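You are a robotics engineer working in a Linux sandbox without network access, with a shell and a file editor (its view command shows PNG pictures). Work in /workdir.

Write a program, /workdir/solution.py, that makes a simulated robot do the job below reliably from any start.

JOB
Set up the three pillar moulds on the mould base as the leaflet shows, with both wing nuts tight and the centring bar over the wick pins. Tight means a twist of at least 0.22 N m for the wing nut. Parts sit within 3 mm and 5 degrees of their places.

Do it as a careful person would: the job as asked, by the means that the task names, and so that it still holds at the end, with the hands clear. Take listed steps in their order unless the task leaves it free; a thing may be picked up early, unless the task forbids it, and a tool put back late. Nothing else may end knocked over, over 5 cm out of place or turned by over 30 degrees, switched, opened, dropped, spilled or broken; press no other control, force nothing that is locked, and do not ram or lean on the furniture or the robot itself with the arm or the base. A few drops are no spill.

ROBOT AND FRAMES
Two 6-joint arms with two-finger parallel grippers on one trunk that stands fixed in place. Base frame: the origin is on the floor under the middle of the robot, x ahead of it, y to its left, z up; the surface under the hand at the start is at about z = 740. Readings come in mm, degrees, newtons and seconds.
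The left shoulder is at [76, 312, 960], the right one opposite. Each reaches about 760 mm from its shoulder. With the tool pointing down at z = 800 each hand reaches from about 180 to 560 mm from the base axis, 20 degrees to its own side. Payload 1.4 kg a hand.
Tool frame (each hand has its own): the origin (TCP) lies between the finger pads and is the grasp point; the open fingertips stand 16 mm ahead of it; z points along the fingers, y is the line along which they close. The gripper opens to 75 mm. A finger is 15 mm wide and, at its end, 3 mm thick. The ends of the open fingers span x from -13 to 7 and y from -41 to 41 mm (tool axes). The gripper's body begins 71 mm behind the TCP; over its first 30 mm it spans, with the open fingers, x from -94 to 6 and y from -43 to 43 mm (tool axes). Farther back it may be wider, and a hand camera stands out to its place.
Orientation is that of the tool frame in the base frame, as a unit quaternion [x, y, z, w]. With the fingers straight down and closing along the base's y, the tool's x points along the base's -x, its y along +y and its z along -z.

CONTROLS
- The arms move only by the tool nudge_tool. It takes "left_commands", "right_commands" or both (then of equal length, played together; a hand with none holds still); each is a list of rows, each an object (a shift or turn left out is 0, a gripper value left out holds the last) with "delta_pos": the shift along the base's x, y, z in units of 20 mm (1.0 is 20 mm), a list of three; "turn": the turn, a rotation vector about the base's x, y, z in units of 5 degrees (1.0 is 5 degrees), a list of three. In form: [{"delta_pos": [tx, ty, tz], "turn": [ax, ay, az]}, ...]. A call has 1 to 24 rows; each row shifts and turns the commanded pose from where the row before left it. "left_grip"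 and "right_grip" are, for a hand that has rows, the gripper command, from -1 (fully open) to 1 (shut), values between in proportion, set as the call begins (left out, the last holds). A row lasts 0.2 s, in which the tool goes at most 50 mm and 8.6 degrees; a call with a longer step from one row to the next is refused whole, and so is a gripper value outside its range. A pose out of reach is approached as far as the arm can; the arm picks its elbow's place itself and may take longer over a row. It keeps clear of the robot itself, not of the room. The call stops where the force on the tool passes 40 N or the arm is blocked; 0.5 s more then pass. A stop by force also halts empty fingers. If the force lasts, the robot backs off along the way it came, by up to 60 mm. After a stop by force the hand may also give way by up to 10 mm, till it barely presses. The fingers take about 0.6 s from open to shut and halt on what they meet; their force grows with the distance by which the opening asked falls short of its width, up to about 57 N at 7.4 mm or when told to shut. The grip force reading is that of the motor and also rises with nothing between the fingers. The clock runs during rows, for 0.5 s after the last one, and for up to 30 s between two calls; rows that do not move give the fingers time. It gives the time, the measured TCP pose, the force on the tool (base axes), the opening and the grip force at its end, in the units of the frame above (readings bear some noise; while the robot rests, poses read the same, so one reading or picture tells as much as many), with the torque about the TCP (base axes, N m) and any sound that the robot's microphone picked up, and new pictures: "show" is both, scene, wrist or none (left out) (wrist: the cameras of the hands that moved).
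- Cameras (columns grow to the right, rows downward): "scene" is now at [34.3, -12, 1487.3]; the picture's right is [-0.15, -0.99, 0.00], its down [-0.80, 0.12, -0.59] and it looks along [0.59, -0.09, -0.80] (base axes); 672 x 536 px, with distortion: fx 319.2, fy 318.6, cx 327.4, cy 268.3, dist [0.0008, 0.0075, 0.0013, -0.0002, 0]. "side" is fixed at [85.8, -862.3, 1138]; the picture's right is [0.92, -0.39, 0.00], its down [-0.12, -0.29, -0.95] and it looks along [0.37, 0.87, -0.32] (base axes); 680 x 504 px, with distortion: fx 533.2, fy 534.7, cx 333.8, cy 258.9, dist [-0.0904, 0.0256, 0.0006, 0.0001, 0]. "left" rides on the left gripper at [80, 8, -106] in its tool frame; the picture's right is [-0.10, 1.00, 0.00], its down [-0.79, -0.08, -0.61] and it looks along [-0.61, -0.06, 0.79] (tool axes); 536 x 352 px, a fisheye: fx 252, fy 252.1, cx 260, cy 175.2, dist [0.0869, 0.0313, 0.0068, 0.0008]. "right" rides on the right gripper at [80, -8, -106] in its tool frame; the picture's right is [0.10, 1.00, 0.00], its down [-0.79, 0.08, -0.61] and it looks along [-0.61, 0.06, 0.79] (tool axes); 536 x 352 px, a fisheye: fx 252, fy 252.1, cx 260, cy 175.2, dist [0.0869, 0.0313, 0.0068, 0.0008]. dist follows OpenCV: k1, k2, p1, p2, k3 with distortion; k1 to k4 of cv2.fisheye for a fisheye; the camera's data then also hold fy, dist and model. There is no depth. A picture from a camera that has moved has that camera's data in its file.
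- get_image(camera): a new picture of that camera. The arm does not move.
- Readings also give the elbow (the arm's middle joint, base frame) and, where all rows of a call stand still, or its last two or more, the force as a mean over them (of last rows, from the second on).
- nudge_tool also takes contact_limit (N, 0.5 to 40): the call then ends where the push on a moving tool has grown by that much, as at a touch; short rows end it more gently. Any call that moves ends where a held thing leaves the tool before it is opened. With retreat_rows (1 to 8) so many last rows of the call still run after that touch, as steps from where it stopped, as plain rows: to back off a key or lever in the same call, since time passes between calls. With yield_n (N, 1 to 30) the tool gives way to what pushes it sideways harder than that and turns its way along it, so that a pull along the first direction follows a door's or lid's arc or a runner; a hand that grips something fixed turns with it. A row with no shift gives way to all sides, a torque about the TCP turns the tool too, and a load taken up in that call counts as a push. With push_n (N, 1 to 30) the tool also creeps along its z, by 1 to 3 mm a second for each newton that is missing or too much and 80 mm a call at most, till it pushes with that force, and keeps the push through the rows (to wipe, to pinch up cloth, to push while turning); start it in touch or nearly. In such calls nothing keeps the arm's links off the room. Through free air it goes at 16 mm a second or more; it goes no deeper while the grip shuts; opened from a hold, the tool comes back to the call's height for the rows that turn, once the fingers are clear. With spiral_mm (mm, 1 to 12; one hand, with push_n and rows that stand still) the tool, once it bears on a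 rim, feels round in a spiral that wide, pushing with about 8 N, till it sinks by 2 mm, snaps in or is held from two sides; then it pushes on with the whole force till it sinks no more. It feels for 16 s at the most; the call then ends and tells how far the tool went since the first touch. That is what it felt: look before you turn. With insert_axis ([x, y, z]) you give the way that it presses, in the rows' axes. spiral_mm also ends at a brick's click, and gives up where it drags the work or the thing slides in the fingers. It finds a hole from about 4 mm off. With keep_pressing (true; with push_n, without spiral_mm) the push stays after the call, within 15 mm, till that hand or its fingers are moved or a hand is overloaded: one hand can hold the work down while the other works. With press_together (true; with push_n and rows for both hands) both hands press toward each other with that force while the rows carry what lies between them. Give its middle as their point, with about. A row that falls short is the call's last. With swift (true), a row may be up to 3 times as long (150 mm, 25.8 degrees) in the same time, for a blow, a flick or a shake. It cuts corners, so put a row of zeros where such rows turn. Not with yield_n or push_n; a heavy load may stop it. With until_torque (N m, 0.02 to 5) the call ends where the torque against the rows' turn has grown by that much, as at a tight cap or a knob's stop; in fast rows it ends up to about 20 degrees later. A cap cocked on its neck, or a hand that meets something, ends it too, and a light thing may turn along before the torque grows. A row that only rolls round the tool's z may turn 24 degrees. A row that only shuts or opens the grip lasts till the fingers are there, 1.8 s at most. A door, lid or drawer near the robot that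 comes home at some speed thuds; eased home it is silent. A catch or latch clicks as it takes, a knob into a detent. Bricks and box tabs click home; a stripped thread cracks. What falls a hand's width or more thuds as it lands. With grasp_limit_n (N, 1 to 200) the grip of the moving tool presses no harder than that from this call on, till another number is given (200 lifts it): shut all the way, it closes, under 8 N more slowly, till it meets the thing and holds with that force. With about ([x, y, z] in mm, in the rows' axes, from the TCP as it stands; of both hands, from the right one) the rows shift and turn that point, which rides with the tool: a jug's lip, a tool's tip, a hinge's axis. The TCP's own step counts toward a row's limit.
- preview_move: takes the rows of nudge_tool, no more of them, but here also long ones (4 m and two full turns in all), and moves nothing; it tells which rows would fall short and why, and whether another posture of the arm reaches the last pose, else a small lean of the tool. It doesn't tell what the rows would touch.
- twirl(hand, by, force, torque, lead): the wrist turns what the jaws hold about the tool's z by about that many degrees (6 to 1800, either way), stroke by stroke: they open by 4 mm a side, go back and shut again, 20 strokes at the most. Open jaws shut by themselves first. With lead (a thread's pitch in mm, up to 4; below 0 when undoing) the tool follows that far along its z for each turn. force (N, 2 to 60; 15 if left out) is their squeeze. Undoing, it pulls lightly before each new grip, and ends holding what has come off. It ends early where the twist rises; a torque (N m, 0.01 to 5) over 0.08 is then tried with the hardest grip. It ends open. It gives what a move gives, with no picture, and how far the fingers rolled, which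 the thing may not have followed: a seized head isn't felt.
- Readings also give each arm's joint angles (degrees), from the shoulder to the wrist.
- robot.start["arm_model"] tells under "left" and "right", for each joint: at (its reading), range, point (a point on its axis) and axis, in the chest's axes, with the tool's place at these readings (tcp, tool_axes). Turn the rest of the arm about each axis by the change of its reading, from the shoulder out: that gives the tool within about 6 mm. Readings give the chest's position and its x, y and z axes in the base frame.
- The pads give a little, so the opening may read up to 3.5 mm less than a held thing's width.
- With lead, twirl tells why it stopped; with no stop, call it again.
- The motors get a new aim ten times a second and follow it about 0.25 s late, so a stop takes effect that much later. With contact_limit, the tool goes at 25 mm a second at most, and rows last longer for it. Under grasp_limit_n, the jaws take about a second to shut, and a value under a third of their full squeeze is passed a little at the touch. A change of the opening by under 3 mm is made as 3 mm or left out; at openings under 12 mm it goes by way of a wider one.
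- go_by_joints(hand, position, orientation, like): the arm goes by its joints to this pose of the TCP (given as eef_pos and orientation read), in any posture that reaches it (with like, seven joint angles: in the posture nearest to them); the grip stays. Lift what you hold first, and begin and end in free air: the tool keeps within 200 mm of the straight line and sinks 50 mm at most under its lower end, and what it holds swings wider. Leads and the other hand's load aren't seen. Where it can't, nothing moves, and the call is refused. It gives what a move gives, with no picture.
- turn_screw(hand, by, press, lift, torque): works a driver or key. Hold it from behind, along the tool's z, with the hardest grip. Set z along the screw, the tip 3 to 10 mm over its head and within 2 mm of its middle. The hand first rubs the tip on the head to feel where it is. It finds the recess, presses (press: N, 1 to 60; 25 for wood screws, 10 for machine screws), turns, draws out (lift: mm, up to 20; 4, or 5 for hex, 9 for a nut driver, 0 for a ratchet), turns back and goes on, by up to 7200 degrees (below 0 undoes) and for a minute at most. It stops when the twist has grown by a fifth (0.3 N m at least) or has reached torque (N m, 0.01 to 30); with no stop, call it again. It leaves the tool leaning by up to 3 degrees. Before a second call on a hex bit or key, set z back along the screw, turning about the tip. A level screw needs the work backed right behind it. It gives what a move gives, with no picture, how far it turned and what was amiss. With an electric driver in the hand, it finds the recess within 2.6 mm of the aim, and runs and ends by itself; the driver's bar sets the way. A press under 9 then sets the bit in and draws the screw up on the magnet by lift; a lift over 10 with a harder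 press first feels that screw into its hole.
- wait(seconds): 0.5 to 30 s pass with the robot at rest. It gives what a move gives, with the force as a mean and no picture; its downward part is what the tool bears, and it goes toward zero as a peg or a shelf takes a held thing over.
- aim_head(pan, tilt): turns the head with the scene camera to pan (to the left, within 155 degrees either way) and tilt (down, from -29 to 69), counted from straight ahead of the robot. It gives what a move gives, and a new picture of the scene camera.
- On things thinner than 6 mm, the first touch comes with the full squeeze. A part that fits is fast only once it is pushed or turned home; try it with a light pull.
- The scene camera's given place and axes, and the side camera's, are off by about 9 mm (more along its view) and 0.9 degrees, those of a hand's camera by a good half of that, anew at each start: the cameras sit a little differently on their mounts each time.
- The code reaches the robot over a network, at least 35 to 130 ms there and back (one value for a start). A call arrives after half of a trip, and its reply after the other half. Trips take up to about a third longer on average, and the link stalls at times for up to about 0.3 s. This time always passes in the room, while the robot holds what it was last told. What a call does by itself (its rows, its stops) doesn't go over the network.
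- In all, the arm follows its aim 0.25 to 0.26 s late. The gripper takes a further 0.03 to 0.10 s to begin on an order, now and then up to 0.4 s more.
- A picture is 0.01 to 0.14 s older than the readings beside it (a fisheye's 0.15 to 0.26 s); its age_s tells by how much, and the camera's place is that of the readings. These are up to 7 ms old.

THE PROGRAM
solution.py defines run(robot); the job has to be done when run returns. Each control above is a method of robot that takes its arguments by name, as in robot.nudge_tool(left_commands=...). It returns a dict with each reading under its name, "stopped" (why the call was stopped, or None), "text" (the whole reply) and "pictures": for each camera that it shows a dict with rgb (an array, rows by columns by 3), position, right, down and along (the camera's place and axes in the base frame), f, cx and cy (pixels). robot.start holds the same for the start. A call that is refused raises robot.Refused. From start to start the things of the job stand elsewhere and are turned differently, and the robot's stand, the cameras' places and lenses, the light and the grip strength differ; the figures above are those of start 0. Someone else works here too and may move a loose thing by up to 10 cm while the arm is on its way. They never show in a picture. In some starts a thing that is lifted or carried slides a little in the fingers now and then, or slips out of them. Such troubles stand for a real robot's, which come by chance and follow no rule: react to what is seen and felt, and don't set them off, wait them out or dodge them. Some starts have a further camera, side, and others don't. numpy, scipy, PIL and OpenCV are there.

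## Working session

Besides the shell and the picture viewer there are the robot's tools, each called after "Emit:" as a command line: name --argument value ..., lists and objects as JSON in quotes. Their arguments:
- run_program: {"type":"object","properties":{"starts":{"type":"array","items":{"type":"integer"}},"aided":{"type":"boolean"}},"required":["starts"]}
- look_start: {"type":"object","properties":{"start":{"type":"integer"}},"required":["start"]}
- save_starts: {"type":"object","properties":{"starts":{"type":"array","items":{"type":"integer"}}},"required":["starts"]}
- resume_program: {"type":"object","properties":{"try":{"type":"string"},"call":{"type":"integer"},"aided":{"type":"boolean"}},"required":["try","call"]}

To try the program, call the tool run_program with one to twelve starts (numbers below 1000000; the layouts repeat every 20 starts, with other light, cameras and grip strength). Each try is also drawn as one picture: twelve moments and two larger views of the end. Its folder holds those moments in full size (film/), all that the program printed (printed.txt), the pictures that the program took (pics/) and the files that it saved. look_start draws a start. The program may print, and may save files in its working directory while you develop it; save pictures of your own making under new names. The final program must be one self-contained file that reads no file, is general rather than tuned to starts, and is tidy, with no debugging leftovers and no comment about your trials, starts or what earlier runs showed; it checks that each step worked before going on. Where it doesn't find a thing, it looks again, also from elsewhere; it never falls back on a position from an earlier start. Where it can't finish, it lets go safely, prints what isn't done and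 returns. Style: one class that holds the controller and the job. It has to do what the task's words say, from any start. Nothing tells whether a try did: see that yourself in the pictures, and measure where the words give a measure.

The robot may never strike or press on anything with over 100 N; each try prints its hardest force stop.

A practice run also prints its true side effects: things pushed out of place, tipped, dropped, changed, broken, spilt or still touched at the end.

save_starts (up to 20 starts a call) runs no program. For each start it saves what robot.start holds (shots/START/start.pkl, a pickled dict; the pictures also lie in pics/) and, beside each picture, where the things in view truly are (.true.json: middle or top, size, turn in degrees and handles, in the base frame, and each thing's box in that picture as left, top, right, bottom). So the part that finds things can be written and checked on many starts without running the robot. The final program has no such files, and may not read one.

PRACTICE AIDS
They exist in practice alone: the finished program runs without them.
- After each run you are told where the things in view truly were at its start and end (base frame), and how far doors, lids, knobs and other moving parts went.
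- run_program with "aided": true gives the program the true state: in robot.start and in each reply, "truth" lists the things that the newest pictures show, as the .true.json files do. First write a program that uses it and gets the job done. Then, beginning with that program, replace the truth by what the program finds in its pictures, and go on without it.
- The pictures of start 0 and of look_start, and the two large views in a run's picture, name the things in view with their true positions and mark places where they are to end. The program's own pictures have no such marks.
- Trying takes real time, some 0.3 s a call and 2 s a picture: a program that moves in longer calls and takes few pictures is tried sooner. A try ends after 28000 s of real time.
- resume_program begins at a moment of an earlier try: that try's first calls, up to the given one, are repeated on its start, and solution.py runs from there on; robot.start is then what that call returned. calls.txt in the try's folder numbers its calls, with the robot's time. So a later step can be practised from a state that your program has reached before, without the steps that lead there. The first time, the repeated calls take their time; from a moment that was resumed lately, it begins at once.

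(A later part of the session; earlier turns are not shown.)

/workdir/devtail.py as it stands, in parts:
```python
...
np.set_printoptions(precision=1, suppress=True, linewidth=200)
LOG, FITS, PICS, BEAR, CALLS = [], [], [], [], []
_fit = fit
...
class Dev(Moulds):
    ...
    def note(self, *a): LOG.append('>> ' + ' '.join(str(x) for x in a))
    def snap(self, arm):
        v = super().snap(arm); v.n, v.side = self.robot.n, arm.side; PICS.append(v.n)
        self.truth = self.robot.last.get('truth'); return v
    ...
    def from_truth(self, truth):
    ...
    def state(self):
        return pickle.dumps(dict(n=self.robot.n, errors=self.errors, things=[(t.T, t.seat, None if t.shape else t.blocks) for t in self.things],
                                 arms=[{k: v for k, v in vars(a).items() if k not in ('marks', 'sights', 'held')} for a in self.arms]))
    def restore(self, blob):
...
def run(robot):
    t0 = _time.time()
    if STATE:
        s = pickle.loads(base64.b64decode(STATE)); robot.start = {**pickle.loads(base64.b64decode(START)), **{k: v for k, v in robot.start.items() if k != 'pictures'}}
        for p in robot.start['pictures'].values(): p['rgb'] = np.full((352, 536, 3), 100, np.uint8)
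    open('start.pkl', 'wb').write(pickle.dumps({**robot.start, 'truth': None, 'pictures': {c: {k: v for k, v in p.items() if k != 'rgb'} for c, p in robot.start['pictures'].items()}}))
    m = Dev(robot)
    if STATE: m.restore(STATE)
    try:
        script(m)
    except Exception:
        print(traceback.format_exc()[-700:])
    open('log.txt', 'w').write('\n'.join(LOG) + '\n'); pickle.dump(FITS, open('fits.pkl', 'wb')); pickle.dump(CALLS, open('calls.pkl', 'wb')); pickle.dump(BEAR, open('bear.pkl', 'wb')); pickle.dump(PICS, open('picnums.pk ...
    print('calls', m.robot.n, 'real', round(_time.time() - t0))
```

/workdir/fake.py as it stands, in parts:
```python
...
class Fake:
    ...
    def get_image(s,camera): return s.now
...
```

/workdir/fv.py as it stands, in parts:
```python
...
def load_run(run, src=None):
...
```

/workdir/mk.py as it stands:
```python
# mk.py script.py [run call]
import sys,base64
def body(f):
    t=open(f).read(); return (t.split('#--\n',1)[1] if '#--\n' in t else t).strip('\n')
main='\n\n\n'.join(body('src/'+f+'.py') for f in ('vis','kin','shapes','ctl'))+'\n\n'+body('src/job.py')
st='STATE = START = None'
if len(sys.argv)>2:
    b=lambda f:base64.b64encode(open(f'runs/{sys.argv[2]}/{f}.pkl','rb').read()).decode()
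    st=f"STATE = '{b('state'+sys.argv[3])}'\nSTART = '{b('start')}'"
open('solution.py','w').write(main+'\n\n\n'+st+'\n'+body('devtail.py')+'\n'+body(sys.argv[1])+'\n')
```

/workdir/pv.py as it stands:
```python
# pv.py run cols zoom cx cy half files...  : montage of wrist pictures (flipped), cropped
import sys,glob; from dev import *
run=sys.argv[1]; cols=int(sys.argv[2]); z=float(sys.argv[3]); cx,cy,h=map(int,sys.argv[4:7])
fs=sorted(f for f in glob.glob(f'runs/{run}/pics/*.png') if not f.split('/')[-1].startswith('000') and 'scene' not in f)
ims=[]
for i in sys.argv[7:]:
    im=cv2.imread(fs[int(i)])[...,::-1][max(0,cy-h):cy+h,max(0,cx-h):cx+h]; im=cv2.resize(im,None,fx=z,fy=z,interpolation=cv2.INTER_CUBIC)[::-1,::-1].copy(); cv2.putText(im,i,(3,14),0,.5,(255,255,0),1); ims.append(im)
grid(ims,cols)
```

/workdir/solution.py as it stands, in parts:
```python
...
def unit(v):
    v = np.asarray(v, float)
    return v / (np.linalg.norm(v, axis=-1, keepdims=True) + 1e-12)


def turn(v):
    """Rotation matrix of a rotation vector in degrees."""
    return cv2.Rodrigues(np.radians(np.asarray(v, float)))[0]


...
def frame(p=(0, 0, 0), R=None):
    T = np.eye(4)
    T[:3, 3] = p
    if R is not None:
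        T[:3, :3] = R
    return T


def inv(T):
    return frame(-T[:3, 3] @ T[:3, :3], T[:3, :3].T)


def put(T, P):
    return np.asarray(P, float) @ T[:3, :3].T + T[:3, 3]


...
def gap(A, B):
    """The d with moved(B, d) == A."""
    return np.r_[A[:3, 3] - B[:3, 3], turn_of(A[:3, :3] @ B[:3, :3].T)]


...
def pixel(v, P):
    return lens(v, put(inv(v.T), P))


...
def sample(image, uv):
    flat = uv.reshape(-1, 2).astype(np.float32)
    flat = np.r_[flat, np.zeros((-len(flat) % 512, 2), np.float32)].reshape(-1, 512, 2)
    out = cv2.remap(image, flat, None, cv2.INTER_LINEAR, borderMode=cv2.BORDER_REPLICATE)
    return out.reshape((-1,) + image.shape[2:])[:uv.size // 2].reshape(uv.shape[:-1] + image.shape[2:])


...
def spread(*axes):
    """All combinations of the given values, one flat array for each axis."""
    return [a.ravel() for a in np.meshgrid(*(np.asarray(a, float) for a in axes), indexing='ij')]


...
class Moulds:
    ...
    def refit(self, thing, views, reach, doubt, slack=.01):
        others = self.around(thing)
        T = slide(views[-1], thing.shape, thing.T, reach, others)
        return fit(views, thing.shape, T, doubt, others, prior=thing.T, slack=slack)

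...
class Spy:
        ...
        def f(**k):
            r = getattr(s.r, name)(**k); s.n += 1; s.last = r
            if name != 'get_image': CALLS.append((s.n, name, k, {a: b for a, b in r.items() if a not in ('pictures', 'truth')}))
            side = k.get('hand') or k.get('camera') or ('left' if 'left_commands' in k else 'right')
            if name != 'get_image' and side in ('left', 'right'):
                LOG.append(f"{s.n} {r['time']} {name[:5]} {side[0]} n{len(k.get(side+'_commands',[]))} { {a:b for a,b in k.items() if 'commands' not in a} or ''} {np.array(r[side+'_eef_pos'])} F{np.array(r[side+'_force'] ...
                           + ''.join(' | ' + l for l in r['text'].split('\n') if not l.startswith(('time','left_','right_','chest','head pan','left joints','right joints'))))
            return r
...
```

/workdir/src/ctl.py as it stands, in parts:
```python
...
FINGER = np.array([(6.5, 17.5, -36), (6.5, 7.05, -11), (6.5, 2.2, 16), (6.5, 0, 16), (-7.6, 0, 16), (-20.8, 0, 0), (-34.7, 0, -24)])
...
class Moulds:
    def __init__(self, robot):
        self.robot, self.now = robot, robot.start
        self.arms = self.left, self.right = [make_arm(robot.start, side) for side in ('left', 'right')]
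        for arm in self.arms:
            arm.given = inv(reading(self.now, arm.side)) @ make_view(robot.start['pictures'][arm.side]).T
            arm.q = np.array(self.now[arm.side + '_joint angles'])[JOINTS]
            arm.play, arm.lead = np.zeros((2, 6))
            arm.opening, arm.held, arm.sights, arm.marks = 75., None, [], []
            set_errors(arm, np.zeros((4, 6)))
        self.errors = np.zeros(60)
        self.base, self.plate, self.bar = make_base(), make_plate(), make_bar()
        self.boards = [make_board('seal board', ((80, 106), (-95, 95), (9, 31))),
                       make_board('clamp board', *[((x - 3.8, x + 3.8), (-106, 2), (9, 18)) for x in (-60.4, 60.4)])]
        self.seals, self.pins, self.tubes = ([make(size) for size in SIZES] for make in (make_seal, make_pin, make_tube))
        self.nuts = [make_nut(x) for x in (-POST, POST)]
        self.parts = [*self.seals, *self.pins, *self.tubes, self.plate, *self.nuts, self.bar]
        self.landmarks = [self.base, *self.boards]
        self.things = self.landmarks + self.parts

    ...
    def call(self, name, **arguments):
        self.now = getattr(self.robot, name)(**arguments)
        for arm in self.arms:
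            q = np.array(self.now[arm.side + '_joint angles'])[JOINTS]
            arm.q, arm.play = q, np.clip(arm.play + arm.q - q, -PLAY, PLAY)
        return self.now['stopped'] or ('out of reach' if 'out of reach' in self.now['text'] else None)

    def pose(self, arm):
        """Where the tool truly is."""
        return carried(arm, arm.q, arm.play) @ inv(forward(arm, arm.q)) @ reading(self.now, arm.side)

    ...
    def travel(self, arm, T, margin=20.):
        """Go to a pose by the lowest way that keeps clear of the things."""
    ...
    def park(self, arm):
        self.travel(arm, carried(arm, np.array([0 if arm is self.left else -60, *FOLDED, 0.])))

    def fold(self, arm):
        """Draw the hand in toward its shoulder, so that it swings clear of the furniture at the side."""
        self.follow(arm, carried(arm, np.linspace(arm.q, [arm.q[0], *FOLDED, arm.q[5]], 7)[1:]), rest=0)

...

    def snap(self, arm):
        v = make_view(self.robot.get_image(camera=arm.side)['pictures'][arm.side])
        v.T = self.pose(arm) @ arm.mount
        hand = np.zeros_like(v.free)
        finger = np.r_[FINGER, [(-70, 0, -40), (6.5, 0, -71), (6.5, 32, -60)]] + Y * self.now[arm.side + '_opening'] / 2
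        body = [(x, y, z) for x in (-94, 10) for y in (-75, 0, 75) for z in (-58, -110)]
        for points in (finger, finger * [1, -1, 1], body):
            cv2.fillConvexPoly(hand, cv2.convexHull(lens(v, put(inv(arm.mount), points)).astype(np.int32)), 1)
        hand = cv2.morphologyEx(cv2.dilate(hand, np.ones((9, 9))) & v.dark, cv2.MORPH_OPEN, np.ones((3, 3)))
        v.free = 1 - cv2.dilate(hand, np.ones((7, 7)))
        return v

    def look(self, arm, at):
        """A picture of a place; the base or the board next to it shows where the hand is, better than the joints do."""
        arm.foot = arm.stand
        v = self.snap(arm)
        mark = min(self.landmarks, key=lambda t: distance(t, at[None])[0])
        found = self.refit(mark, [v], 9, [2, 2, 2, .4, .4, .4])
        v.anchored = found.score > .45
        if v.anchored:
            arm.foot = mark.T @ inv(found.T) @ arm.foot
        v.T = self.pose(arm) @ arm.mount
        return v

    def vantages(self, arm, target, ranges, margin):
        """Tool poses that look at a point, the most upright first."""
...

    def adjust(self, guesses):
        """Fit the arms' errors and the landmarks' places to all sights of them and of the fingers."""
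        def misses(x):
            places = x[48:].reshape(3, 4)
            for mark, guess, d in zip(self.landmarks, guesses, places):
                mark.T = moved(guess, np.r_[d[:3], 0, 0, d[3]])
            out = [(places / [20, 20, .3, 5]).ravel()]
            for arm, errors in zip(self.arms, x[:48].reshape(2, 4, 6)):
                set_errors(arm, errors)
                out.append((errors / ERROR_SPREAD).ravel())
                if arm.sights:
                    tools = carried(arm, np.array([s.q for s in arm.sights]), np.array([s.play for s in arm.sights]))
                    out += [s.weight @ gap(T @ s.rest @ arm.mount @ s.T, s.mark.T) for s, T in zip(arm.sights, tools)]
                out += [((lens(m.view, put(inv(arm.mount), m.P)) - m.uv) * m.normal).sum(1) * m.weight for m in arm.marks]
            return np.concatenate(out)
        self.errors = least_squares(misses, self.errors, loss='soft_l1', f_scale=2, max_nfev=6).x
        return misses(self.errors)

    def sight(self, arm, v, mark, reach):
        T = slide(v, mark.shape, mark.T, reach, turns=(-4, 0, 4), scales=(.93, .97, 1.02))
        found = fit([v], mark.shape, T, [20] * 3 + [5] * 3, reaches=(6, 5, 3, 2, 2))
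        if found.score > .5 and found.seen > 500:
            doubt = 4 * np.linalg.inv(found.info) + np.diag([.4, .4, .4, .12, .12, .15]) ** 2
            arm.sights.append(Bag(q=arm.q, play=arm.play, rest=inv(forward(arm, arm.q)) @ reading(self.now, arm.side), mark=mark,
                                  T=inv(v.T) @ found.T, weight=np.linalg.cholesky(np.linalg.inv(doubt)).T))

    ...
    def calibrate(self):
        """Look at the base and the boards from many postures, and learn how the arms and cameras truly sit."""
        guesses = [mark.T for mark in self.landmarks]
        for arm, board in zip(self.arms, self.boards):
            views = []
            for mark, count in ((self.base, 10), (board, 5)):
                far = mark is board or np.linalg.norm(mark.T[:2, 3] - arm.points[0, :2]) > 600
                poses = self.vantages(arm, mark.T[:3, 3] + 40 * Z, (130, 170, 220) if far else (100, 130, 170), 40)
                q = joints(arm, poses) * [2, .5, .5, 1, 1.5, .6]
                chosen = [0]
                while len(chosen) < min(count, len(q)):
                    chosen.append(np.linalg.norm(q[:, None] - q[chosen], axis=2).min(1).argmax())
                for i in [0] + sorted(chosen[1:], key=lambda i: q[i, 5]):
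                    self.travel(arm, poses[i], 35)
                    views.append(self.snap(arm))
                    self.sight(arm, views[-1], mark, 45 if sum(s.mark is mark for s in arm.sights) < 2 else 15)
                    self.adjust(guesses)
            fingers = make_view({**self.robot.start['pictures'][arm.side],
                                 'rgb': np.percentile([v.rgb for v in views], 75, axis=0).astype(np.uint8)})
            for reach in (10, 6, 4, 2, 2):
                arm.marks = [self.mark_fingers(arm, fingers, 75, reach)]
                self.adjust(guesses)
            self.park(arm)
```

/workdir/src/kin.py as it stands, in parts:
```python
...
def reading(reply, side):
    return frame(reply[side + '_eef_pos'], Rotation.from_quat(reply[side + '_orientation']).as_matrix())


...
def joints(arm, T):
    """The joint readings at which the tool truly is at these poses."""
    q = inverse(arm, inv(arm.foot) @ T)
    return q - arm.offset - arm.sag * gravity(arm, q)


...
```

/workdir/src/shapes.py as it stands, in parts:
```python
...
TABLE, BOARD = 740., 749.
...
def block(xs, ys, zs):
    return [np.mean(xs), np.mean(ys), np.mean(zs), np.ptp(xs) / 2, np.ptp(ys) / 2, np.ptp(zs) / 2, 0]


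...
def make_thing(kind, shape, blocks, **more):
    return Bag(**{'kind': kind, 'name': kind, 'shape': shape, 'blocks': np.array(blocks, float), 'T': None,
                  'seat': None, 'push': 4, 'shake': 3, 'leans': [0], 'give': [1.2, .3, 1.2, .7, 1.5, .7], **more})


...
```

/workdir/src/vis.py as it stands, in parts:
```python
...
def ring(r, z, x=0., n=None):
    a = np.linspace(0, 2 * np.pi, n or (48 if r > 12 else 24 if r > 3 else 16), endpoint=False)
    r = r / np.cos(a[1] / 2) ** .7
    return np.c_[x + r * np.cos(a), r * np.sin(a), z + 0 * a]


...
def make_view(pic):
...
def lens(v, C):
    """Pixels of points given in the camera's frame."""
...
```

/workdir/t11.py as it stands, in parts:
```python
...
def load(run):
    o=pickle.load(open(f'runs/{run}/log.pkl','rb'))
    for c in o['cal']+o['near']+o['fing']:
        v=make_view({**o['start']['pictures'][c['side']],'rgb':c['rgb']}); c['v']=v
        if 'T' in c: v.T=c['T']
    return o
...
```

```bash
cd /workdir; grep -E "^>>|MARK" runs/029_start1/log.txt | cut -c1-170
```

```text
>> INSPECT wing nut [ 397.  -338.6  759.1] 0.0 True ([396.0, -338.0, 759.0], -30.0, 0)
>> choice 1 7 1 240
>> HOLD [287.9 -46.4 878.1] ([290.0, -45.0, 878.0], 79.0, 0)
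>> HOLD [293.1 -44.7 869.1] ([294.0, -44.0, 871.0], 79.0, 0)
>> hover [-0.7 -0.8  2.5 -0.1 -0.  -0.4] [-1.1, -0.9, -0.2] [0.05, -0.03, -0.04] lead [ 0.1 -0.1 -0.2  0.2 -0.1 -0.2] 38.4
>> lower [ 0.4  1.8 -1.5  0.1 -0.1 -0.2] [0.2, -0.2, 0.6]
>> lower [ 0.5  1.1 -2.5  0.1 -0.1  0.2] [0.3, 2.2, 4.7]
>> lower [ 0.6  0.9 -2.7  0.3 -0.4  0.2] [0.5, 0.5, 5.6]
>>   pull [ 1.8  0.6  0.2  0.1 -0.5  0.2] [0.2, 0.0, -0.3] [-0.01, 0.02, 0.03] lead [-0.  -0.5 -0.3  0.   0.3  0.2] 38.4
>> undo -20 [ 0.5  1.   1.3  0.4 -0.2 19.9] [-0.7, -0.4, 0.4] [0.0, -0.02, -0.02] lead [ 0.1 -0.3  0.1 -0.   0.  -0.2] 38.4
>> hover [ 0.3  0.1  4.3 -0.  -0.1  0. ] [-0.9, -1.9, -0.7] [0.0, -0.01, -0.03] lead [ 0.1 -0.1  0.  -0.  -0.2 -0.2] 38.4
>> lower [ 0.9  0.5  1.6  0.1 -0.1  0. ] [0.1, 0.5, 1.0]
>> lower [-1.1 -0.2 -1.3  0.1  0.4  0. ] [1.8, 1.6, 2.4]
>> lower [-0.8 -0.4 -1.4  0.   0.2 -0.1] [1.1, 1.2, 3.5]
>> lower [-0.9 -0.1 -1.7  0.   0.2  0. ] [0.5, 0.1, 4.9]
>>   pull [-1.2 -0.2 -0.9  0.   0.2  0.1] [1.7, 1.0, -1.6] [0.01, 0.11, -0.02] lead [-0.  -0.7 -0.6  0.5  0.3  0.1] 38.2
>> undo -20 [ 1.5  0.8  2.   0.4 -0.3 19.7] [1.0, 0.7, -0.1] [-0.03, 0.03, 0.03] lead [ 0.3 -0.3  0.   0.1  0.1 -0.3] 38.2
>> hover [ 0.6 -0.2  2.5 -0.1  0.  -0.2] [-1.0, -0.9, 0.0] [-0.01, -0.01, 0.01] lead [ 0.1  0.1  0.1 -0.2 -0.2  0.1] 38.2
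>> lower [ 0.4  1.1  0.2 -0.1  0.  -0. ] [0.9, -0.8, 0.2]
>> lower [ 0.6  1.2 -0.4  0.1 -0.1  0. ] [0.3, -0.3, 2.3]
>> lower [ 0.2  1.4 -1.4  0.4 -0.4  0.2] [-0.1, 0.3, 5.2]
>>   pull [ 2.9  4.3  4.   0.7 -0.7  0.1] [0.1, 0.1, -0.7] [0.0, 0.01, 0.0] lead [-0.1 -0.5  0.3 -0.4  0.5 -0. ] 38.2
>> turn 20 [  0.6  -0.4  -0.4   0.4  -0.3 -19.3] [0.2, -0.3, 2.4] [-0.17, 0.13, 0.03] lead [ 0.1  1.4 -0.2  0.7 -0.1  1. ] 38.0
>>   pull [  0.3   0.4   0.4   0.2  -0.4 -19.5] [2.2, 0.5, -4.1] [0.0, -0.01, 0.07] lead [-0.1 -0.4 -0.8  0.2  0.4  0.3] 38.0
>> nut [ 0.6 -0.8 -0.   0.  -0.   2.5] 0.4394491942891472 ([292.0, -44.0, 866.0], 44.0, 0)
>> stroke 2 195 195 194.7796887500771 37.5 None [0.3, 0.5, 0.1] [-0.14, 0.28, 0.07]
>> nut [-0.5 -3.  -0.1  0.  -0.  -7.1] 0.6618564590757822 ([292.0, -44.0, 865.0], -151.0, 0)
>> stroke 0 195 195 389.62446659525267 37.7 None [1.0, -1.1, 2.1] [-0.12, 0.09, 0.1]
>> nut [-0.4  4.3  0.   0.   0.   1.4] 0.5974308159572195 ([292.0, -44.0, 864.0], 14.0, 0)
>> stroke 0 175 174 563.7420727267727 37.7 None [0.5, 2.0, 0.1] [-0.04, -0.08, 0.02]
>> nut [ 0.3 -1.2 -0.1  0.  -0.  -0.9] 0.7225907489003545 ([292.0, -44.0, 864.0], -160.0, 0)
>> stroke 1 175 175 738.6592283299683 38.0 None [0.4, 0.5, -0.6] [-0.08, 0.05, 0.03]
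>> nut [-4.4 -4.8 -0.   0.  -0.   0.2] 0.5572195233738481 ([292.0, -44.0, 863.0], 25.0, 0)
>> stroke 0 185 184 923.1052759905342 37.7 None [1.6, 0.5, -0.1] [-0.09, -0.06, 0.03]
>> nut [ 3.2  5.1  0.  -0.   0.   0. ] 0.7303991534640452 ([292.0, -44.0, 862.0], -159.0, 0)
>> stroke 1 175 175 1097.6275294357913 37.7 None [1.0, 0.0, 1.2] [0.1, -0.17, 0.0]
>> nut [-3.  -5.2 -0.   0.1 -0.  -0.5] 0.578227703744509 ([292.0, -44.0, 862.0], 25.0, 0)
>> stroke 0 185 184 1281.9928449273104 37.7 None [2.0, 0.1, 1.9] [-0.08, 0.02, 0.08]
>> nut [ 3.4  5.3  0.1 -0.  -0.   0.1] 0.7486261200381468 ([292.0, -44.0, 861.0], -159.0, 0)
>> stroke 1 175 174 1455.9479667447677 37.7 None [0.4, 0.0, 2.2] [0.2, -0.25, 0.0]
>> nut [ 0.4  0.3 -0.1  0.  -0.   0.1] 0.7081044294178843 ([292.0, -44.0, 861.0], 27.0, 0)
>> stroke 1 185 185 1640.9282374018458 37.7 None [2.9, 1.0, 0.3] [-0.08, 0.13, -0.01]
>> nut [-1.8 -3.3 -0.  -0.  -0.   5.1] 0.328007501153069 ([292.0, -44.0, 860.0], -158.0, 0)
>> stroke 0 185 183 1823.5315799054893 37.7 None [-0.9, -1.1, 1.0] [0.23, -0.4, 0.05]
>> nut [-0.8 -1.8 -0.   0.  -0.  -5.3] 0.6270841419931543 ([292.0, -44.0, 859.0], 20.0, 0)
>> stroke 0 185 43 1866.0786503659174 37.7 stopped in row 10 (right hand): the torque grew by the amount asked; the commanded pose is now the measured one [0.8, 1.2, 1.4]
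== MARK seated call 962
>> more 46.9 [-0.07, 0.0, 0.44] [-0.6  0.6 -0.7  0.6 -0.7  3.3] 37.7
>> more 54.3 [-0.04, -0.02, 0.53] [-0.7  0.2 -0.1  0.  -0.8  3.9] 37.7
>> more 61.2 [-0.01, 0.09, 0.63] [-0.9  0.2 -0.1  0.1 -1.1  4.7] 37.7
== MARK nuts call 969
>> truth pins [([432.0, -130.0, 808.0], 2), ([385.0, -101.0, 808.0], 3), ([334.0, -70.0, 808.0], 4)]
>> pin ([334.0, -70.0, 808.0], -87.0, 4) [330.6 -69.7 808.9] y [-0.6  0.8  0. ]
>> gripped ([333.0, -67.0, 808.0], -86.0, 2)
>> shift [-2.2 -1.9 -0.8] ([332.0, -68.0, 808.0], -86.0, 2) [1.1, 1.3, -1.0]
>> shift [-4.4 -3.8 -1.6] ([331.0, -69.0, 809.0], -87.0, 0) [-0.2, 0.1, 0.7]
>> let go ([331.0, -69.0, 808.0], -87.0, 0)
>> pin ([385.0, -101.0, 808.0], -86.0, 3) [ 381.7 -101.2  808.9] y [-0.5  0.9  0. ]
>> gripped ([384.0, -99.0, 808.0], -86.0, 2)
>> shift [-2.5 -1.5 -0.8] ([382.0, -99.0, 808.0], -83.0, 1) [-1.8, -0.8, 0.2]
>> shift [-4.9 -3.  -1.6] ([381.0, -100.0, 808.0], -80.0, 1) [-1.7, -0.5, 1.1]
>> let go ([380.0, -99.0, 808.0], -80.0, 2)
>> truth pins [([432.0, -130.0, 808.0], 2), ([380.0, -99.0, 808.0], 2), ([331.0, -69.0, 808.0], 0)]
== MARK pins call 1013
```

```bash
cd /workdir; python pv.py 029_start1 2 1.25 268 176 300 -1 -2 -13 -14; cat fv.py; cat dev.py | head -50
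```

```text
# fv.py run cols size fitindex... [w=whole picture] : overlays of logged fits (green = fitted, yellow = prior)
import sys,glob,re,os; sys.path.insert(0,'src'); from dev import *
import importlib.util
def load_run(run, src=None):
    spec=importlib.util.spec_from_file_location('S',src or f'runs/{run}/solution.py'); S=importlib.util.module_from_spec(spec); spec.loader.exec_module(S)
    F=pickle.load(open(f'runs/{run}/fits.pkl','rb')); st=pickle.load(open(f'runs/{run}/start.pkl','rb'))
    calls=[int(l.split()[0]) for l in open(f'runs/{run}/calls.txt') if l.strip().endswith('get_image') or 'get_image' in l]
    fs=sorted((f for f in glob.glob(f'runs/{run}/pics/*.png') if not os.path.basename(f).startswith('000') and 'scene' not in f and 'side' not in f),key=lambda f:int(os.path.basename(f).split('_')[0]))
    files=dict(zip(calls[::-1],fs[::-1]))
    if os.path.exists(f'runs/{run}/picnums.pkl'): files=dict(zip(pickle.load(open(f'runs/{run}/picnums.pkl','rb'))[::-1],fs[::-1]))
    for p in st['pictures'].values(): p['rgb']=np.full((352,536,3),100,np.uint8)
    m=S.Moulds(Bag(start=st))
    def view(n,side,T):
        v=S.make_view({**st['pictures'][side],'rgb':cv2.imread(files[n])[...,::-1].copy()}); v.T=T; return v
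    return S,m,F,view
if __name__=='__main__':
    S,m,F,view=load_run(sys.argv[1]); shape=lambda n:next(t.shape for t in m.things if t.name==n); ims=[]
    for a in sys.argv[4:]:
        f=F[int(a.rstrip('wpn'))]
        for j,(n,side,T) in enumerate(f['views']):
            v=view(n,side,T); v.free=np.unpackbits(f['free'][j]).reshape(v.free.shape) if 'free' in f else v.free; ot=[(shape(k),at) for k,at in f['others'] if k!='?']
            it=[(shape(f['name']),f['T'],ot)]+([(shape(f['name']),f['T0'],ot)] if 'p' in a else [])
            if 'n' in a:
                uv=outline(v,*it[0]).uv; ims.append(draw(v,[],crop=[*((uv.min(0)+uv.max(0))/2),max(np.ptp(uv,axis=0))/2+12],size=int(sys.argv[3]),text=a))
            else: ims.append(draw(v,it,crop=None if 'w' in a else True,size=int(sys.argv[3]),s=int(sys.argv[3])/536,text=f"{a} {f['score']:.2f}"))
    grid(ims,int(sys.argv[2]))
import sys; sys.path.insert(0,'/workdir/src')
from vis import *
import pickle
def log(run): return pickle.load(open(f'runs/{run}/log.pkl','rb'))
def pics(run):
    L=log(run); out=[]
    for e in L:
        if e[0]=='get_image':
            v=make_view(e[2]['pictures'][e[1]['camera']]); v.name=e[1]['camera']; v.read=e[3]; v.truth=e[2].get('truth'); out.append(v)
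    return L[0][2],out
def grid(ims,cols,out='v/a.png'):
    h=max(i.shape[0] for i in ims);w=max(i.shape[1] for i in ims)
    W=np.zeros((h*((len(ims)+cols-1)//cols),w*cols,3),np.uint8)
    for k,i in enumerate(ims): W[(k//cols)*h:(k//cols)*h+i.shape[0],(k%cols)*w:(k%cols)*w+i.shape[1]]=i
    cv2.imwrite(out,W[...,::-1])
def draw(v,items,s=1,crop=None,text='',flip=None,size=None):
    """items: (shape,T,others)"""
    os_=[outline(v,*it) for it in items]
    x0,y0,x1,y1=0,0,*v.size
    if crop is not None:
        uv=np.concatenate([o.uv for o in os_]) if crop is True else None
        if crop is True and len(uv):
            c=(uv.min(0)+uv.max(0))/2; h=max(np.ptp(uv,axis=0))/2+12
        elif crop is True: c,h=v.c,100
        else: c,h=np.array(crop[:2]),crop[2]
        x0,y0,x1,y1=c[0]-h,c[1]-h,c[0]+h,c[1]+h; s=(size or 320)/(2*h)
    M=np.array([[s,0,-x0*s],[0,s,-y0*s]],float)
    im=cv2.warpAffine(v.rgb,M,(int(round((x1-x0)*s)),int(round((y1-y0)*s))),flags=cv2.INTER_CUBIC)
    cols=[(0,255,0),(255,255,0),(0,255,255),(255,0,255)]
    for k,o in enumerate(os_):
        for u in ((o.uv-[x0,y0])*s).round().astype(int):
            if 0<=u[1]<im.shape[0] and 0<=u[0]<im.shape[1]: im[u[1]:u[1]+1+(s>2),u[0]:u[0]+1+(s>2)]=cols[k%4]
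    if v.fish if flip is None else flip: im=im[::-1,::-1].copy()
    cv2.putText(im,text,(3,14),0,.45,(255,255,0),1)
    return im
from scipy.spatial import cKDTree
def tune(fn,par,groups,spread,its=4,reach=3,others=None,ps=2.0,quiet=False):
    """groups: list of [views,T]; tunes par (dict) and poses"""
    keys=list(par)
    for it in range(its):
        S=fn(**par); dS=[]
        for k in keys:
            S2=fn(**{**par,k:par[k]+1e-3}); dS.append([(cKDTree(np.c_[s.edges[:,:3],abs(s.edges[:,3:6])]),s.edges[:,:3]) for s in S2])
        H=np.eye(len(keys))/ps**2; g=np.zeros(len(keys)); sc=[]
        for gi,G in enumerate(groups):
            ot=others[gi] if others else ()
            f=fit(G[0],S,G[1],spread,others=ot,reaches=(reach,2)); G[1]=T=f.T; sc.append(f.score)
            As=[];rs=[];ws=[]
            for v in G[0]:
                o=outline(v,S,T,ot)
```

View /workdir/v/a.png

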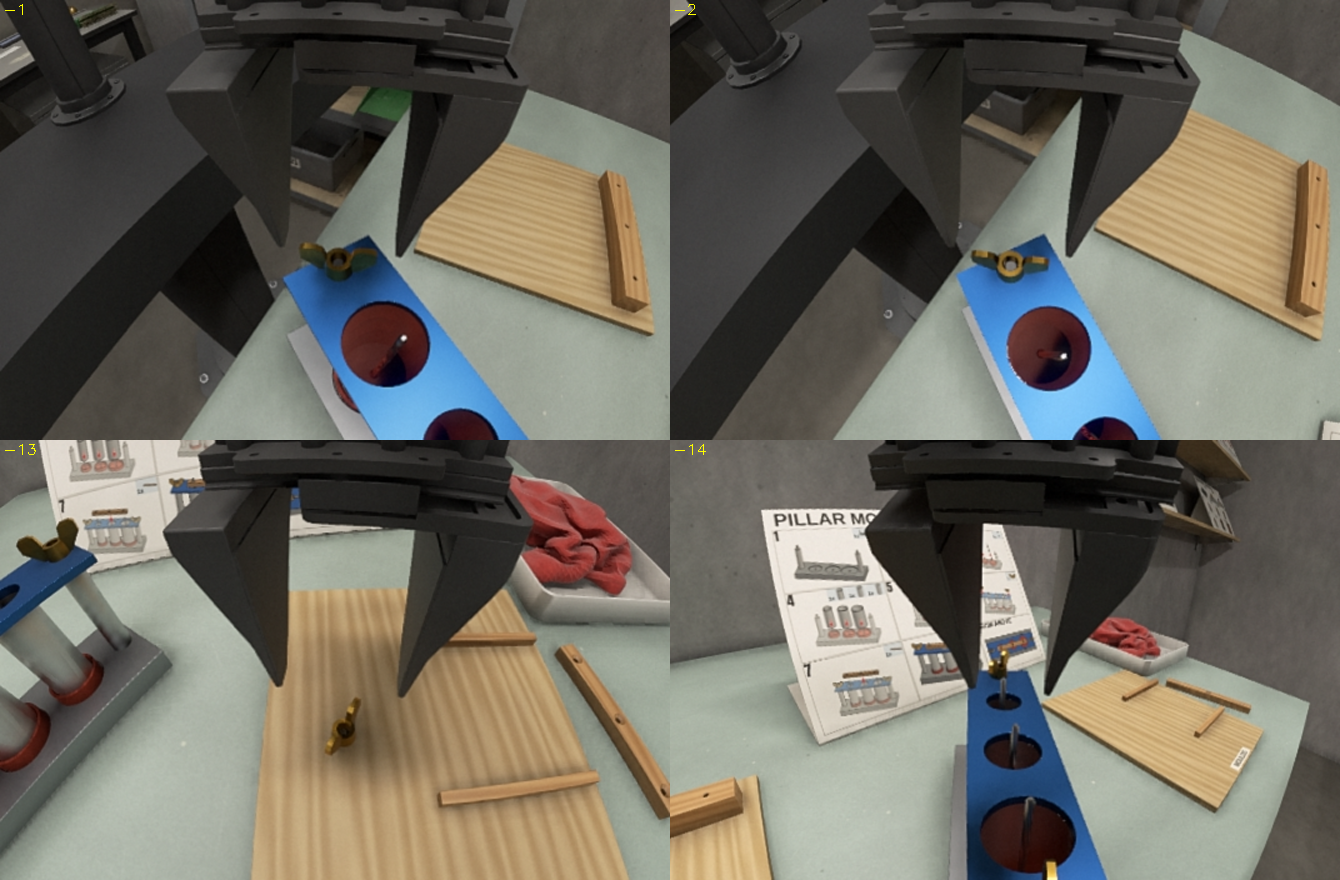

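```bash
cd /workdir; sed -i "s/and 'scene' not in f)/and 'scene' not in f); fs.sort(key=lambda f:int(f.split('\/')[-1].split('_')[0]))/" pv.py; python pv.py 029_start1 3 1.7 268 130 130 -1 -2 -13 -14 -12 -7
```

```text
(no output)
```

View /workdir/v/a.png

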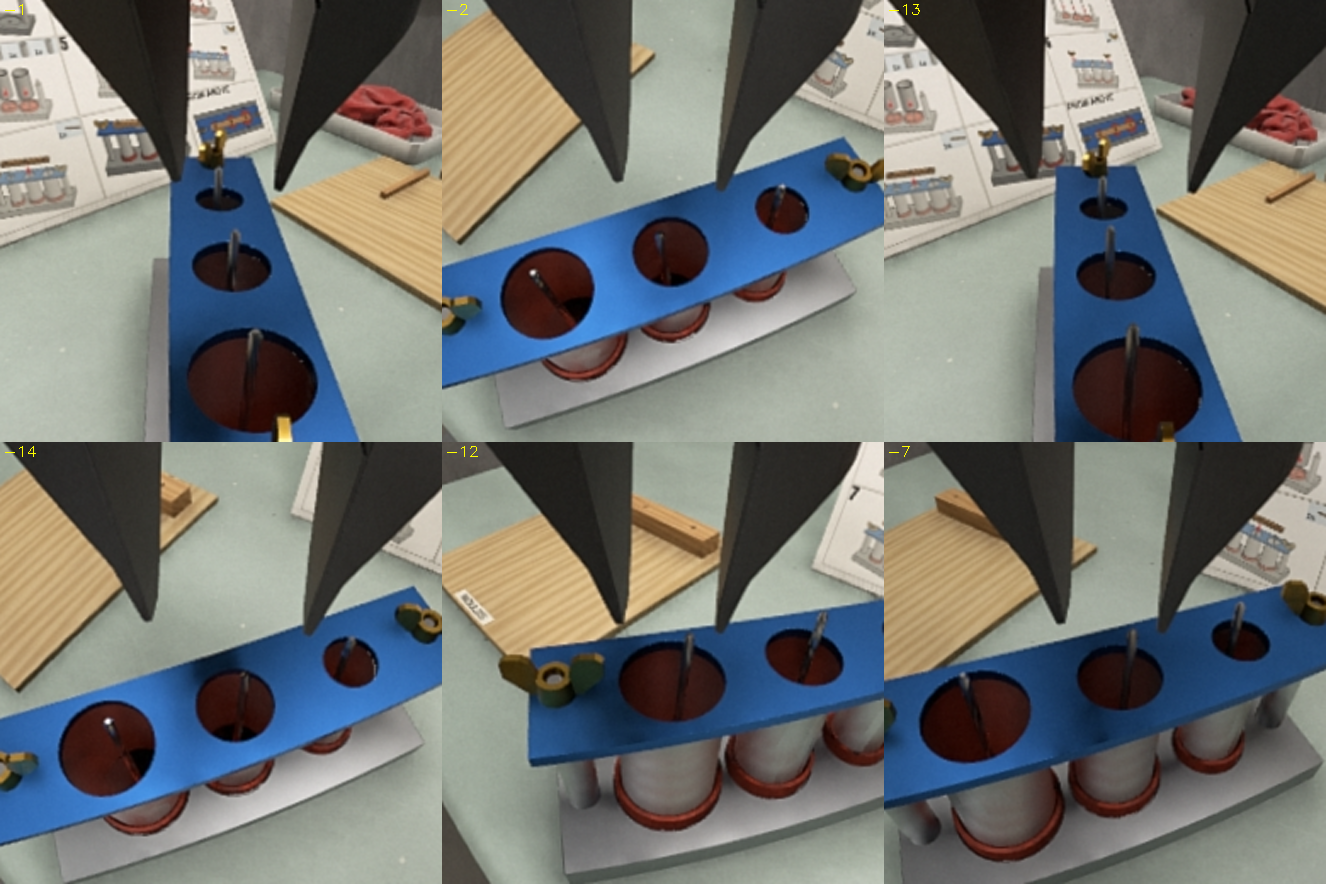

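```bash
cd /workdir; cat > t31.py <<'E'
from fv import *
np.set_printoptions(precision=1,suppress=True,linewidth=200)
S,m,F,view=load_run('029_start1')
from solution import spread
st=pickle.load(open('runs/029_start1/state1013.pkl','rb'))
for t,(T,seat,b) in zip(m.things,st['things']): t.T=T
B=[f for f in F if f['name']=='base']
def anchored(f):
    n,side,T=f['views'][0]; v=view(n,side,T); v.free=np.unpackbits(f['free'][0]).reshape(v.free.shape)
    g=m.refit(m.plate,[v],12,[3,3,3,.5,.5,.5]); print('plate',round(g.score,2),gap(g.T,m.plate.T),'base',round(f['score'],2),gap(f['T'],f['T0']))
    v.T=m.plate.T@inv(g.T)@v.T; return v
V=[anchored(f) for f in B[-14:]]
def tops(views,pin):
    home=m.base.T@pin.home
    dx,dy=spread(*[np.arange(-9,9.1,.5)]*2)
    P=put(home,np.c_[dx,dy,0*dx+126][:,None]*np.c_[[.86,.89,.92,.95,.975,.99,1.03]])
    score=0
    for v in views:
        rgb=v.rgb.astype(np.float32); grey=cv2.GaussianBlur(rgb.min(2)/(rgb.max(2)+15),(0,0),.8)
        side=unit(np.cross(Z,P-v.T[:3,3]))*3.2
        mid,a,b=(sample(grey,pixel(v,P+s*side)) for s in (0,-1,1))
        score=score+(mid-np.maximum(a,b))@[1,1,1,1,1,1,-1.5]/6/len(views)
    i=score.argmax(); return home[:3,:3]@[dx[i],dy[i],0],score[i]
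base=frame([382,-100,740],turn(Z*148))
for views,truth in ((V[:2],[(334,-70),(385,-101),(432,-130)]),(V[-2:],[(331,-69),(380,-99),(432,-130)])):
    for pin,t in zip(m.pins,truth): print(tops(views,pin),[tops([v],pin)[0][:2] for v in views],2*(t-(base@pin.home)[:2,3]))
E
python t31.py
```

```text
Traceback (most recent call last):
  File "/workdir/t31.py", line 12, in <module>
    V=[anchored(f) for f in B[-14:]]
       ~~~~~~~~^^^
  File "/workdir/t31.py", line 10, in anchored
    g=m.refit(m.plate,[v],12,[3,3,3,.5,.5,.5]); print('plate',round(g.score,2),gap(g.T,m.plate.T),'base',round(f['score'],2),gap(f['T'],f['T0']))
  File "/workdir/runs/029_start1/solution.py", line 760, in refit
    return fit(views, thing.shape, T, doubt, others, prior=thing.T, slack=slack)
  File "/workdir/runs/029_start1/solution.py", line 1160, in fit
    m = Dev.me
        ^^^^^^
AttributeError: type object 'Dev' has no attribute 'me'
```

```bash
cd /workdir; sed -i "s/    m=S.Moulds(Bag(start=st))/    m=S.Moulds(Bag(start=st)); S.Dev.me=m/" fv.py; python t31.py
```

```text
plate 0.82 [ 0.2  0.6 -1.1 -1.   0.4  0. ] base 0.57 [ 1.2  1.   0.6  0.3 -0.4  0.3]
plate 0.91 [ 2.7 -1.9 -1.9  0.2  0.1  0.1] base 0.08 [-1.2 -1.9  0.2  0.1 -0.1 -0.1]
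plate 0.87 [ 0.6  0.8 -1.7 -1.   0.2 -0.2] base 0.78 [-0.3  0.2  0.6 -0.1  0.1 -0. ]
plate 0.85 [ 0.2  0.8 -1.1 -1.2  0.2 -0.1] base 0.8 [-0.4  0.4  0.6 -0.2  0.1  0.2]
plate 0.86 [ 0.2  0.8 -1.  -1.2  0.2 -0.1] base 0.8 [-0.7  0.3  0.9 -0.2  0.2  0.2]
plate 0.87 [ 0.1  0.2 -1.1 -1.   0.4 -0.2] base 0.79 [-0.9 -0.   0.6 -0.1  0.2 -0. ]
plate 0.87 [ 0.6  0.6 -1.8 -1.   0.2 -0.2] base 0.81 [-0.7 -0.   0.8 -0.1  0.2 -0. ]
plate 0.85 [ 0.5 -0.2 -1.  -1.2  0.6 -0. ] base 0.82 [ 0.1 -0.5  0.8 -0.1 -0.1 -0. ]
plate 0.87 [-0.   0.2 -0.6 -1.   0.5  0. ] base 0.81 [-0.2 -0.   0.9 -0.1 -0.1  0.1]
plate 0.87 [-0.2  0.5 -0.7 -0.8  0.6 -0. ] base 0.8 [-0.6  0.4  0.9 -0.   0.1  0. ]
plate 0.87 [-0.   0.2 -0.9 -1.   0.5  0.1] base 0.81 [-0.4 -0.2  0.7 -0.1 -0.   0.1]
plate 0.85 [ 0.   0.4 -0.9 -1.1  0.6  0. ] base 0.82 [-0.4  0.1  1.  -0.1 -0.   0. ]
plate 0.85 [ 1.  -0.2 -1.4 -0.9  0.4 -0.1] base 0.79 [ 1.8 -0.6  0.2 -0.4  0.1 -0.1]
plate 0.92 [ 2.4 -1.7 -2.   0.1  0.1  0.3] base 0.74 [-6.1 -9.2 -1.2  0.1 -0.  -0.3]
(array([ 6.6, -1.7,  0. ]), np.float64(0.34312881901860237)) [array([ 6.6, -1.7]), array([4.7, 0. ])] [ 5.8 -3.6]
(array([ 6.8, -1.3,  0. ]), np.float64(0.2473693247884512)) [array([ 5.4, -2.7]), array([5.4, 0.2])] [ 6. -2.]
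(array([-1.8,  2.8,  0. ]), np.float64(0.2892981246113777)) [array([-2. ,  2.4]), array([0.9, 0.6])] [-1.8  3.6]
(array([0.1, 1.1, 0. ]), np.float64(0.3762857988476753)) [array([0.1, 1.1]), array([0.4, 1.5])] [-0.2 -1.6]
(array([-3.6,  2.8,  0. ]), np.float64(0.26252323264877003)) [array([-4.1,  1.9]), array([-5.4,  4.5])] [-4.  2.]
(array([-1.5,  3.3,  0. ]), np.float64(0.34736380974451697)) [array([-1.8,  2.8]), array([0.4, 1.5])] [-1.8  3.6]
```

```bash
cd /workdir; python - <<'E'
t=open('src/ctl.py').read()
a=t.index('    def snap(self'); b=t.index('    def look(self')
t=t[:a]+'''    def blind(self, arm):
        """The part of the hand's picture that the hand itself may fill."""
        hand = np.zeros(arm.view.size[::-1], np.uint8)
        finger = np.r_[FINGER, [(-70, 0, -40), (6.5, 0, -71), (6.5, 32, -60)]] + Y * self.now[arm.side + '_opening'] / 2
        body = [(x, y, z) for x in (-94, 10) for y in (-75, 0, 75) for z in (-58, -110)]
        for points in (finger, finger * [1, -1, 1], body):
            cv2.fillConvexPoly(hand, cv2.convexHull(lens(arm.view, put(inv(arm.mount), points)).astype(np.int32)), 1)
        return cv2.dilate(hand, np.ones((9, 9)))

    def snap(self, arm):
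        v = make_view(self.robot.get_image(camera=arm.side)['pictures'][arm.side])
        v.T = self.pose(arm) @ arm.mount
        v.free = 1 - cv2.dilate(cv2.morphologyEx(self.blind(arm) & v.dark, cv2.MORPH_OPEN, np.ones((3, 3))), np.ones((7, 7)))
        return v

'''+t[b:]
t=t.replace("""            arm.given = inv(reading(self.now, arm.side)) @ make_view(robot.start['pictures'][arm.side]).T
""","""            arm.view = make_view(robot.start['pictures'][arm.side])
            arm.given = inv(reading(self.now, arm.side)) @ arm.view.T
""")
t=t.replace('''    def adjust(self''','''    def outlooks(self, arm, middle, count):
        """High tool poses that together show all the table around a point from several sides."""
        poses = np.concatenate([self.vantages(arm, middle + 90 * d, (230, 290), 40) for d in ring(1, 0, n=4)])
        eyes = poses @ arm.mount
        x, y = spread(*[np.arange(-240, 241, 40)] * 2)
        ground = np.c_[x, y, 0 * x] + middle
        C = np.einsum('nmi,nij->nmj', ground - eyes[:, None, :3, 3], eyes[:, :3, :3])
        worth = sample(np.pad(1 - self.blind(arm)[1:-1, 1:-1], 1), lens(arm.view, C)) * np.minimum(
            350 * (eyes[:, 2, 3:] - TABLE) / (C * C).sum(2), 1)
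        need, chosen = np.exp(-(x * x + y * y) / 300 ** 2), []
        for _ in range(count):
            chosen.append((worth @ need).argmax())
            need *= 1 - .6 * worth[chosen[-1]]
            worth *= np.minimum(np.linalg.norm(eyes[:, :3, 3] - eyes[chosen[-1], :3, 3], axis=1, keepdims=True) / 120, 1)
        return poses[sorted(chosen, key=lambda i: joints(arm, poses[i])[5])]

    def adjust(self''')
a=t.index('            for mark, count in ((self.base'); b=t.index('            fingers = make_view')
t=t[:a]+'''            far = np.linalg.norm(self.base.T[:2, 3] - arm.points[0, :2]) > 600
            poses = self.vantages(arm, self.base.T[:3, 3] + 40 * Z, (130, 170, 220) if far else (100, 130, 170), 40)
            q = joints(arm, poses) * [2, .5, .5, 1, 1.5, .6]
            chosen = [0]
            while len(chosen) < min(10, len(q)):
                chosen.append(np.linalg.norm(q[:, None] - q[chosen], axis=2).min(1).argmax())
            near = poses[[0] + sorted(chosen[1:], key=lambda i: q[i, 5])]
            for mark, tour in (self.base, near), (board, self.outlooks(arm, board.T[:3, 3], 5)):
                for T in tour:
                    self.travel(arm, T, 35)
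                    views.append(self.snap(arm))
                    self.sight(arm, views[-1], mark, 45 if sum(s.mark is mark for s in arm.sights) < 2 else 15)
                    self.adjust(guesses)
'''+t[b:]
open('src/ctl.py','w').write(t)
t=open('devtail.py').read()
t=t.replace("if k not in ('marks', 'sights', 'held')","if k not in ('marks', 'sights', 'held', 'view')")
t=t.replace("v.n, v.side = self.robot.n, arm.side; PICS.append(v.n)","v.n, v.side = self.robot.n, arm.side; PICS.append(v.n); SNAPS.append(dict(n=v.n, side=arm.side, T=v.T, q=arm.q, play=arm.play, read=reading(self.now, arm.side), opening=self.now[arm.side + '_opening'], truth=self.robot.last.get('truth')))")
t=t.replace("LOG, FITS, PICS, BEAR, CALLS = [], [], [], [], []","LOG, FITS, PICS, BEAR, CALLS, SNAPS = [], [], [], [], [], []").replace("pickle.dump(BEAR,","pickle.dump(SNAPS, open('snaps.pkl', 'wb')); pickle.dump(BEAR,")
open('devtail.py','w').write(t)
E
cat > s12.py <<'E'
def script(m):
    m.fold(m.left)
    for a in m.arms: m.park(a)
    m.call('aim_head', pan=-8, tilt=58); m.from_truth(m.now['truth'])
    pickle.dump(m.now, open('scene.pkl', 'wb'))
    m.things.append(make_thing('wall', None, [block((150, 900), (-800, 600), (700, 829))], T=frame()))
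    m.calibrate(); m.note(m.errors[48:], '\n', m.errors[:48].reshape(2, 24))
    m.things.pop()
    m.call('aim_head', pan=-8, tilt=58); pickle.dump(m.now, open('scene2.pkl', 'wb'))
    m.mark('calibrated')
E
python mk.py s12.py; time python fake.py 17; grep -c nudge tmp/fake/log.txt; grep nudge tmp/fake/log.txt | cut -c1-70 | sed -n 12,22p; nproc
```

```text
calls 70 real 26
37
21 0.0 nudge l n8  [428.6  49.8 913.1] F[0.  0.2 0.1] o75.0 
23 0.0 nudge l n10  [389.7 -40.2 916.5] F[0.  0.2 0.1] o75.0 
25 0.0 nudge l n24  [447.9 357.9 954.8] F[0.  0.2 0.1] o75.0 
26 0.0 nudge l n3  [447.9 357.9 954.8] F[0.  0.2 0.1] o75.0 
28 0.0 nudge l n8  [409.9 197.2 964.4] F[0.  0.2 0.1] o75.0 
30 0.0 nudge l n12  [371.7 357.3 940. ] F[0.  0.2 0.1] o75.0 
32 0.0 nudge l n9  [313.3 232.6 950.8] F[0.  0.2 0.1] o75.0 
34 0.0 nudge l n17  [ 371.1  147.3 1001.6] F[0.  0.2 0.1] o75.0 
36 0.0 nudge l n14  [172.1 300.4 989.2] F[0.  0.2 0.1] o75.0 
37 0.0 nudge r n20  [468.1 -47.3 901.2] F[-0.4 -0.5  0.4] o75.0 
39 0.0 nudge r n17  [ 488.7 -114.4  946.8] F[-0.4 -0.5  0.4] o75.0 
2
real	0m26.121s
user	0m39.114s
sys	0m0.606s
```

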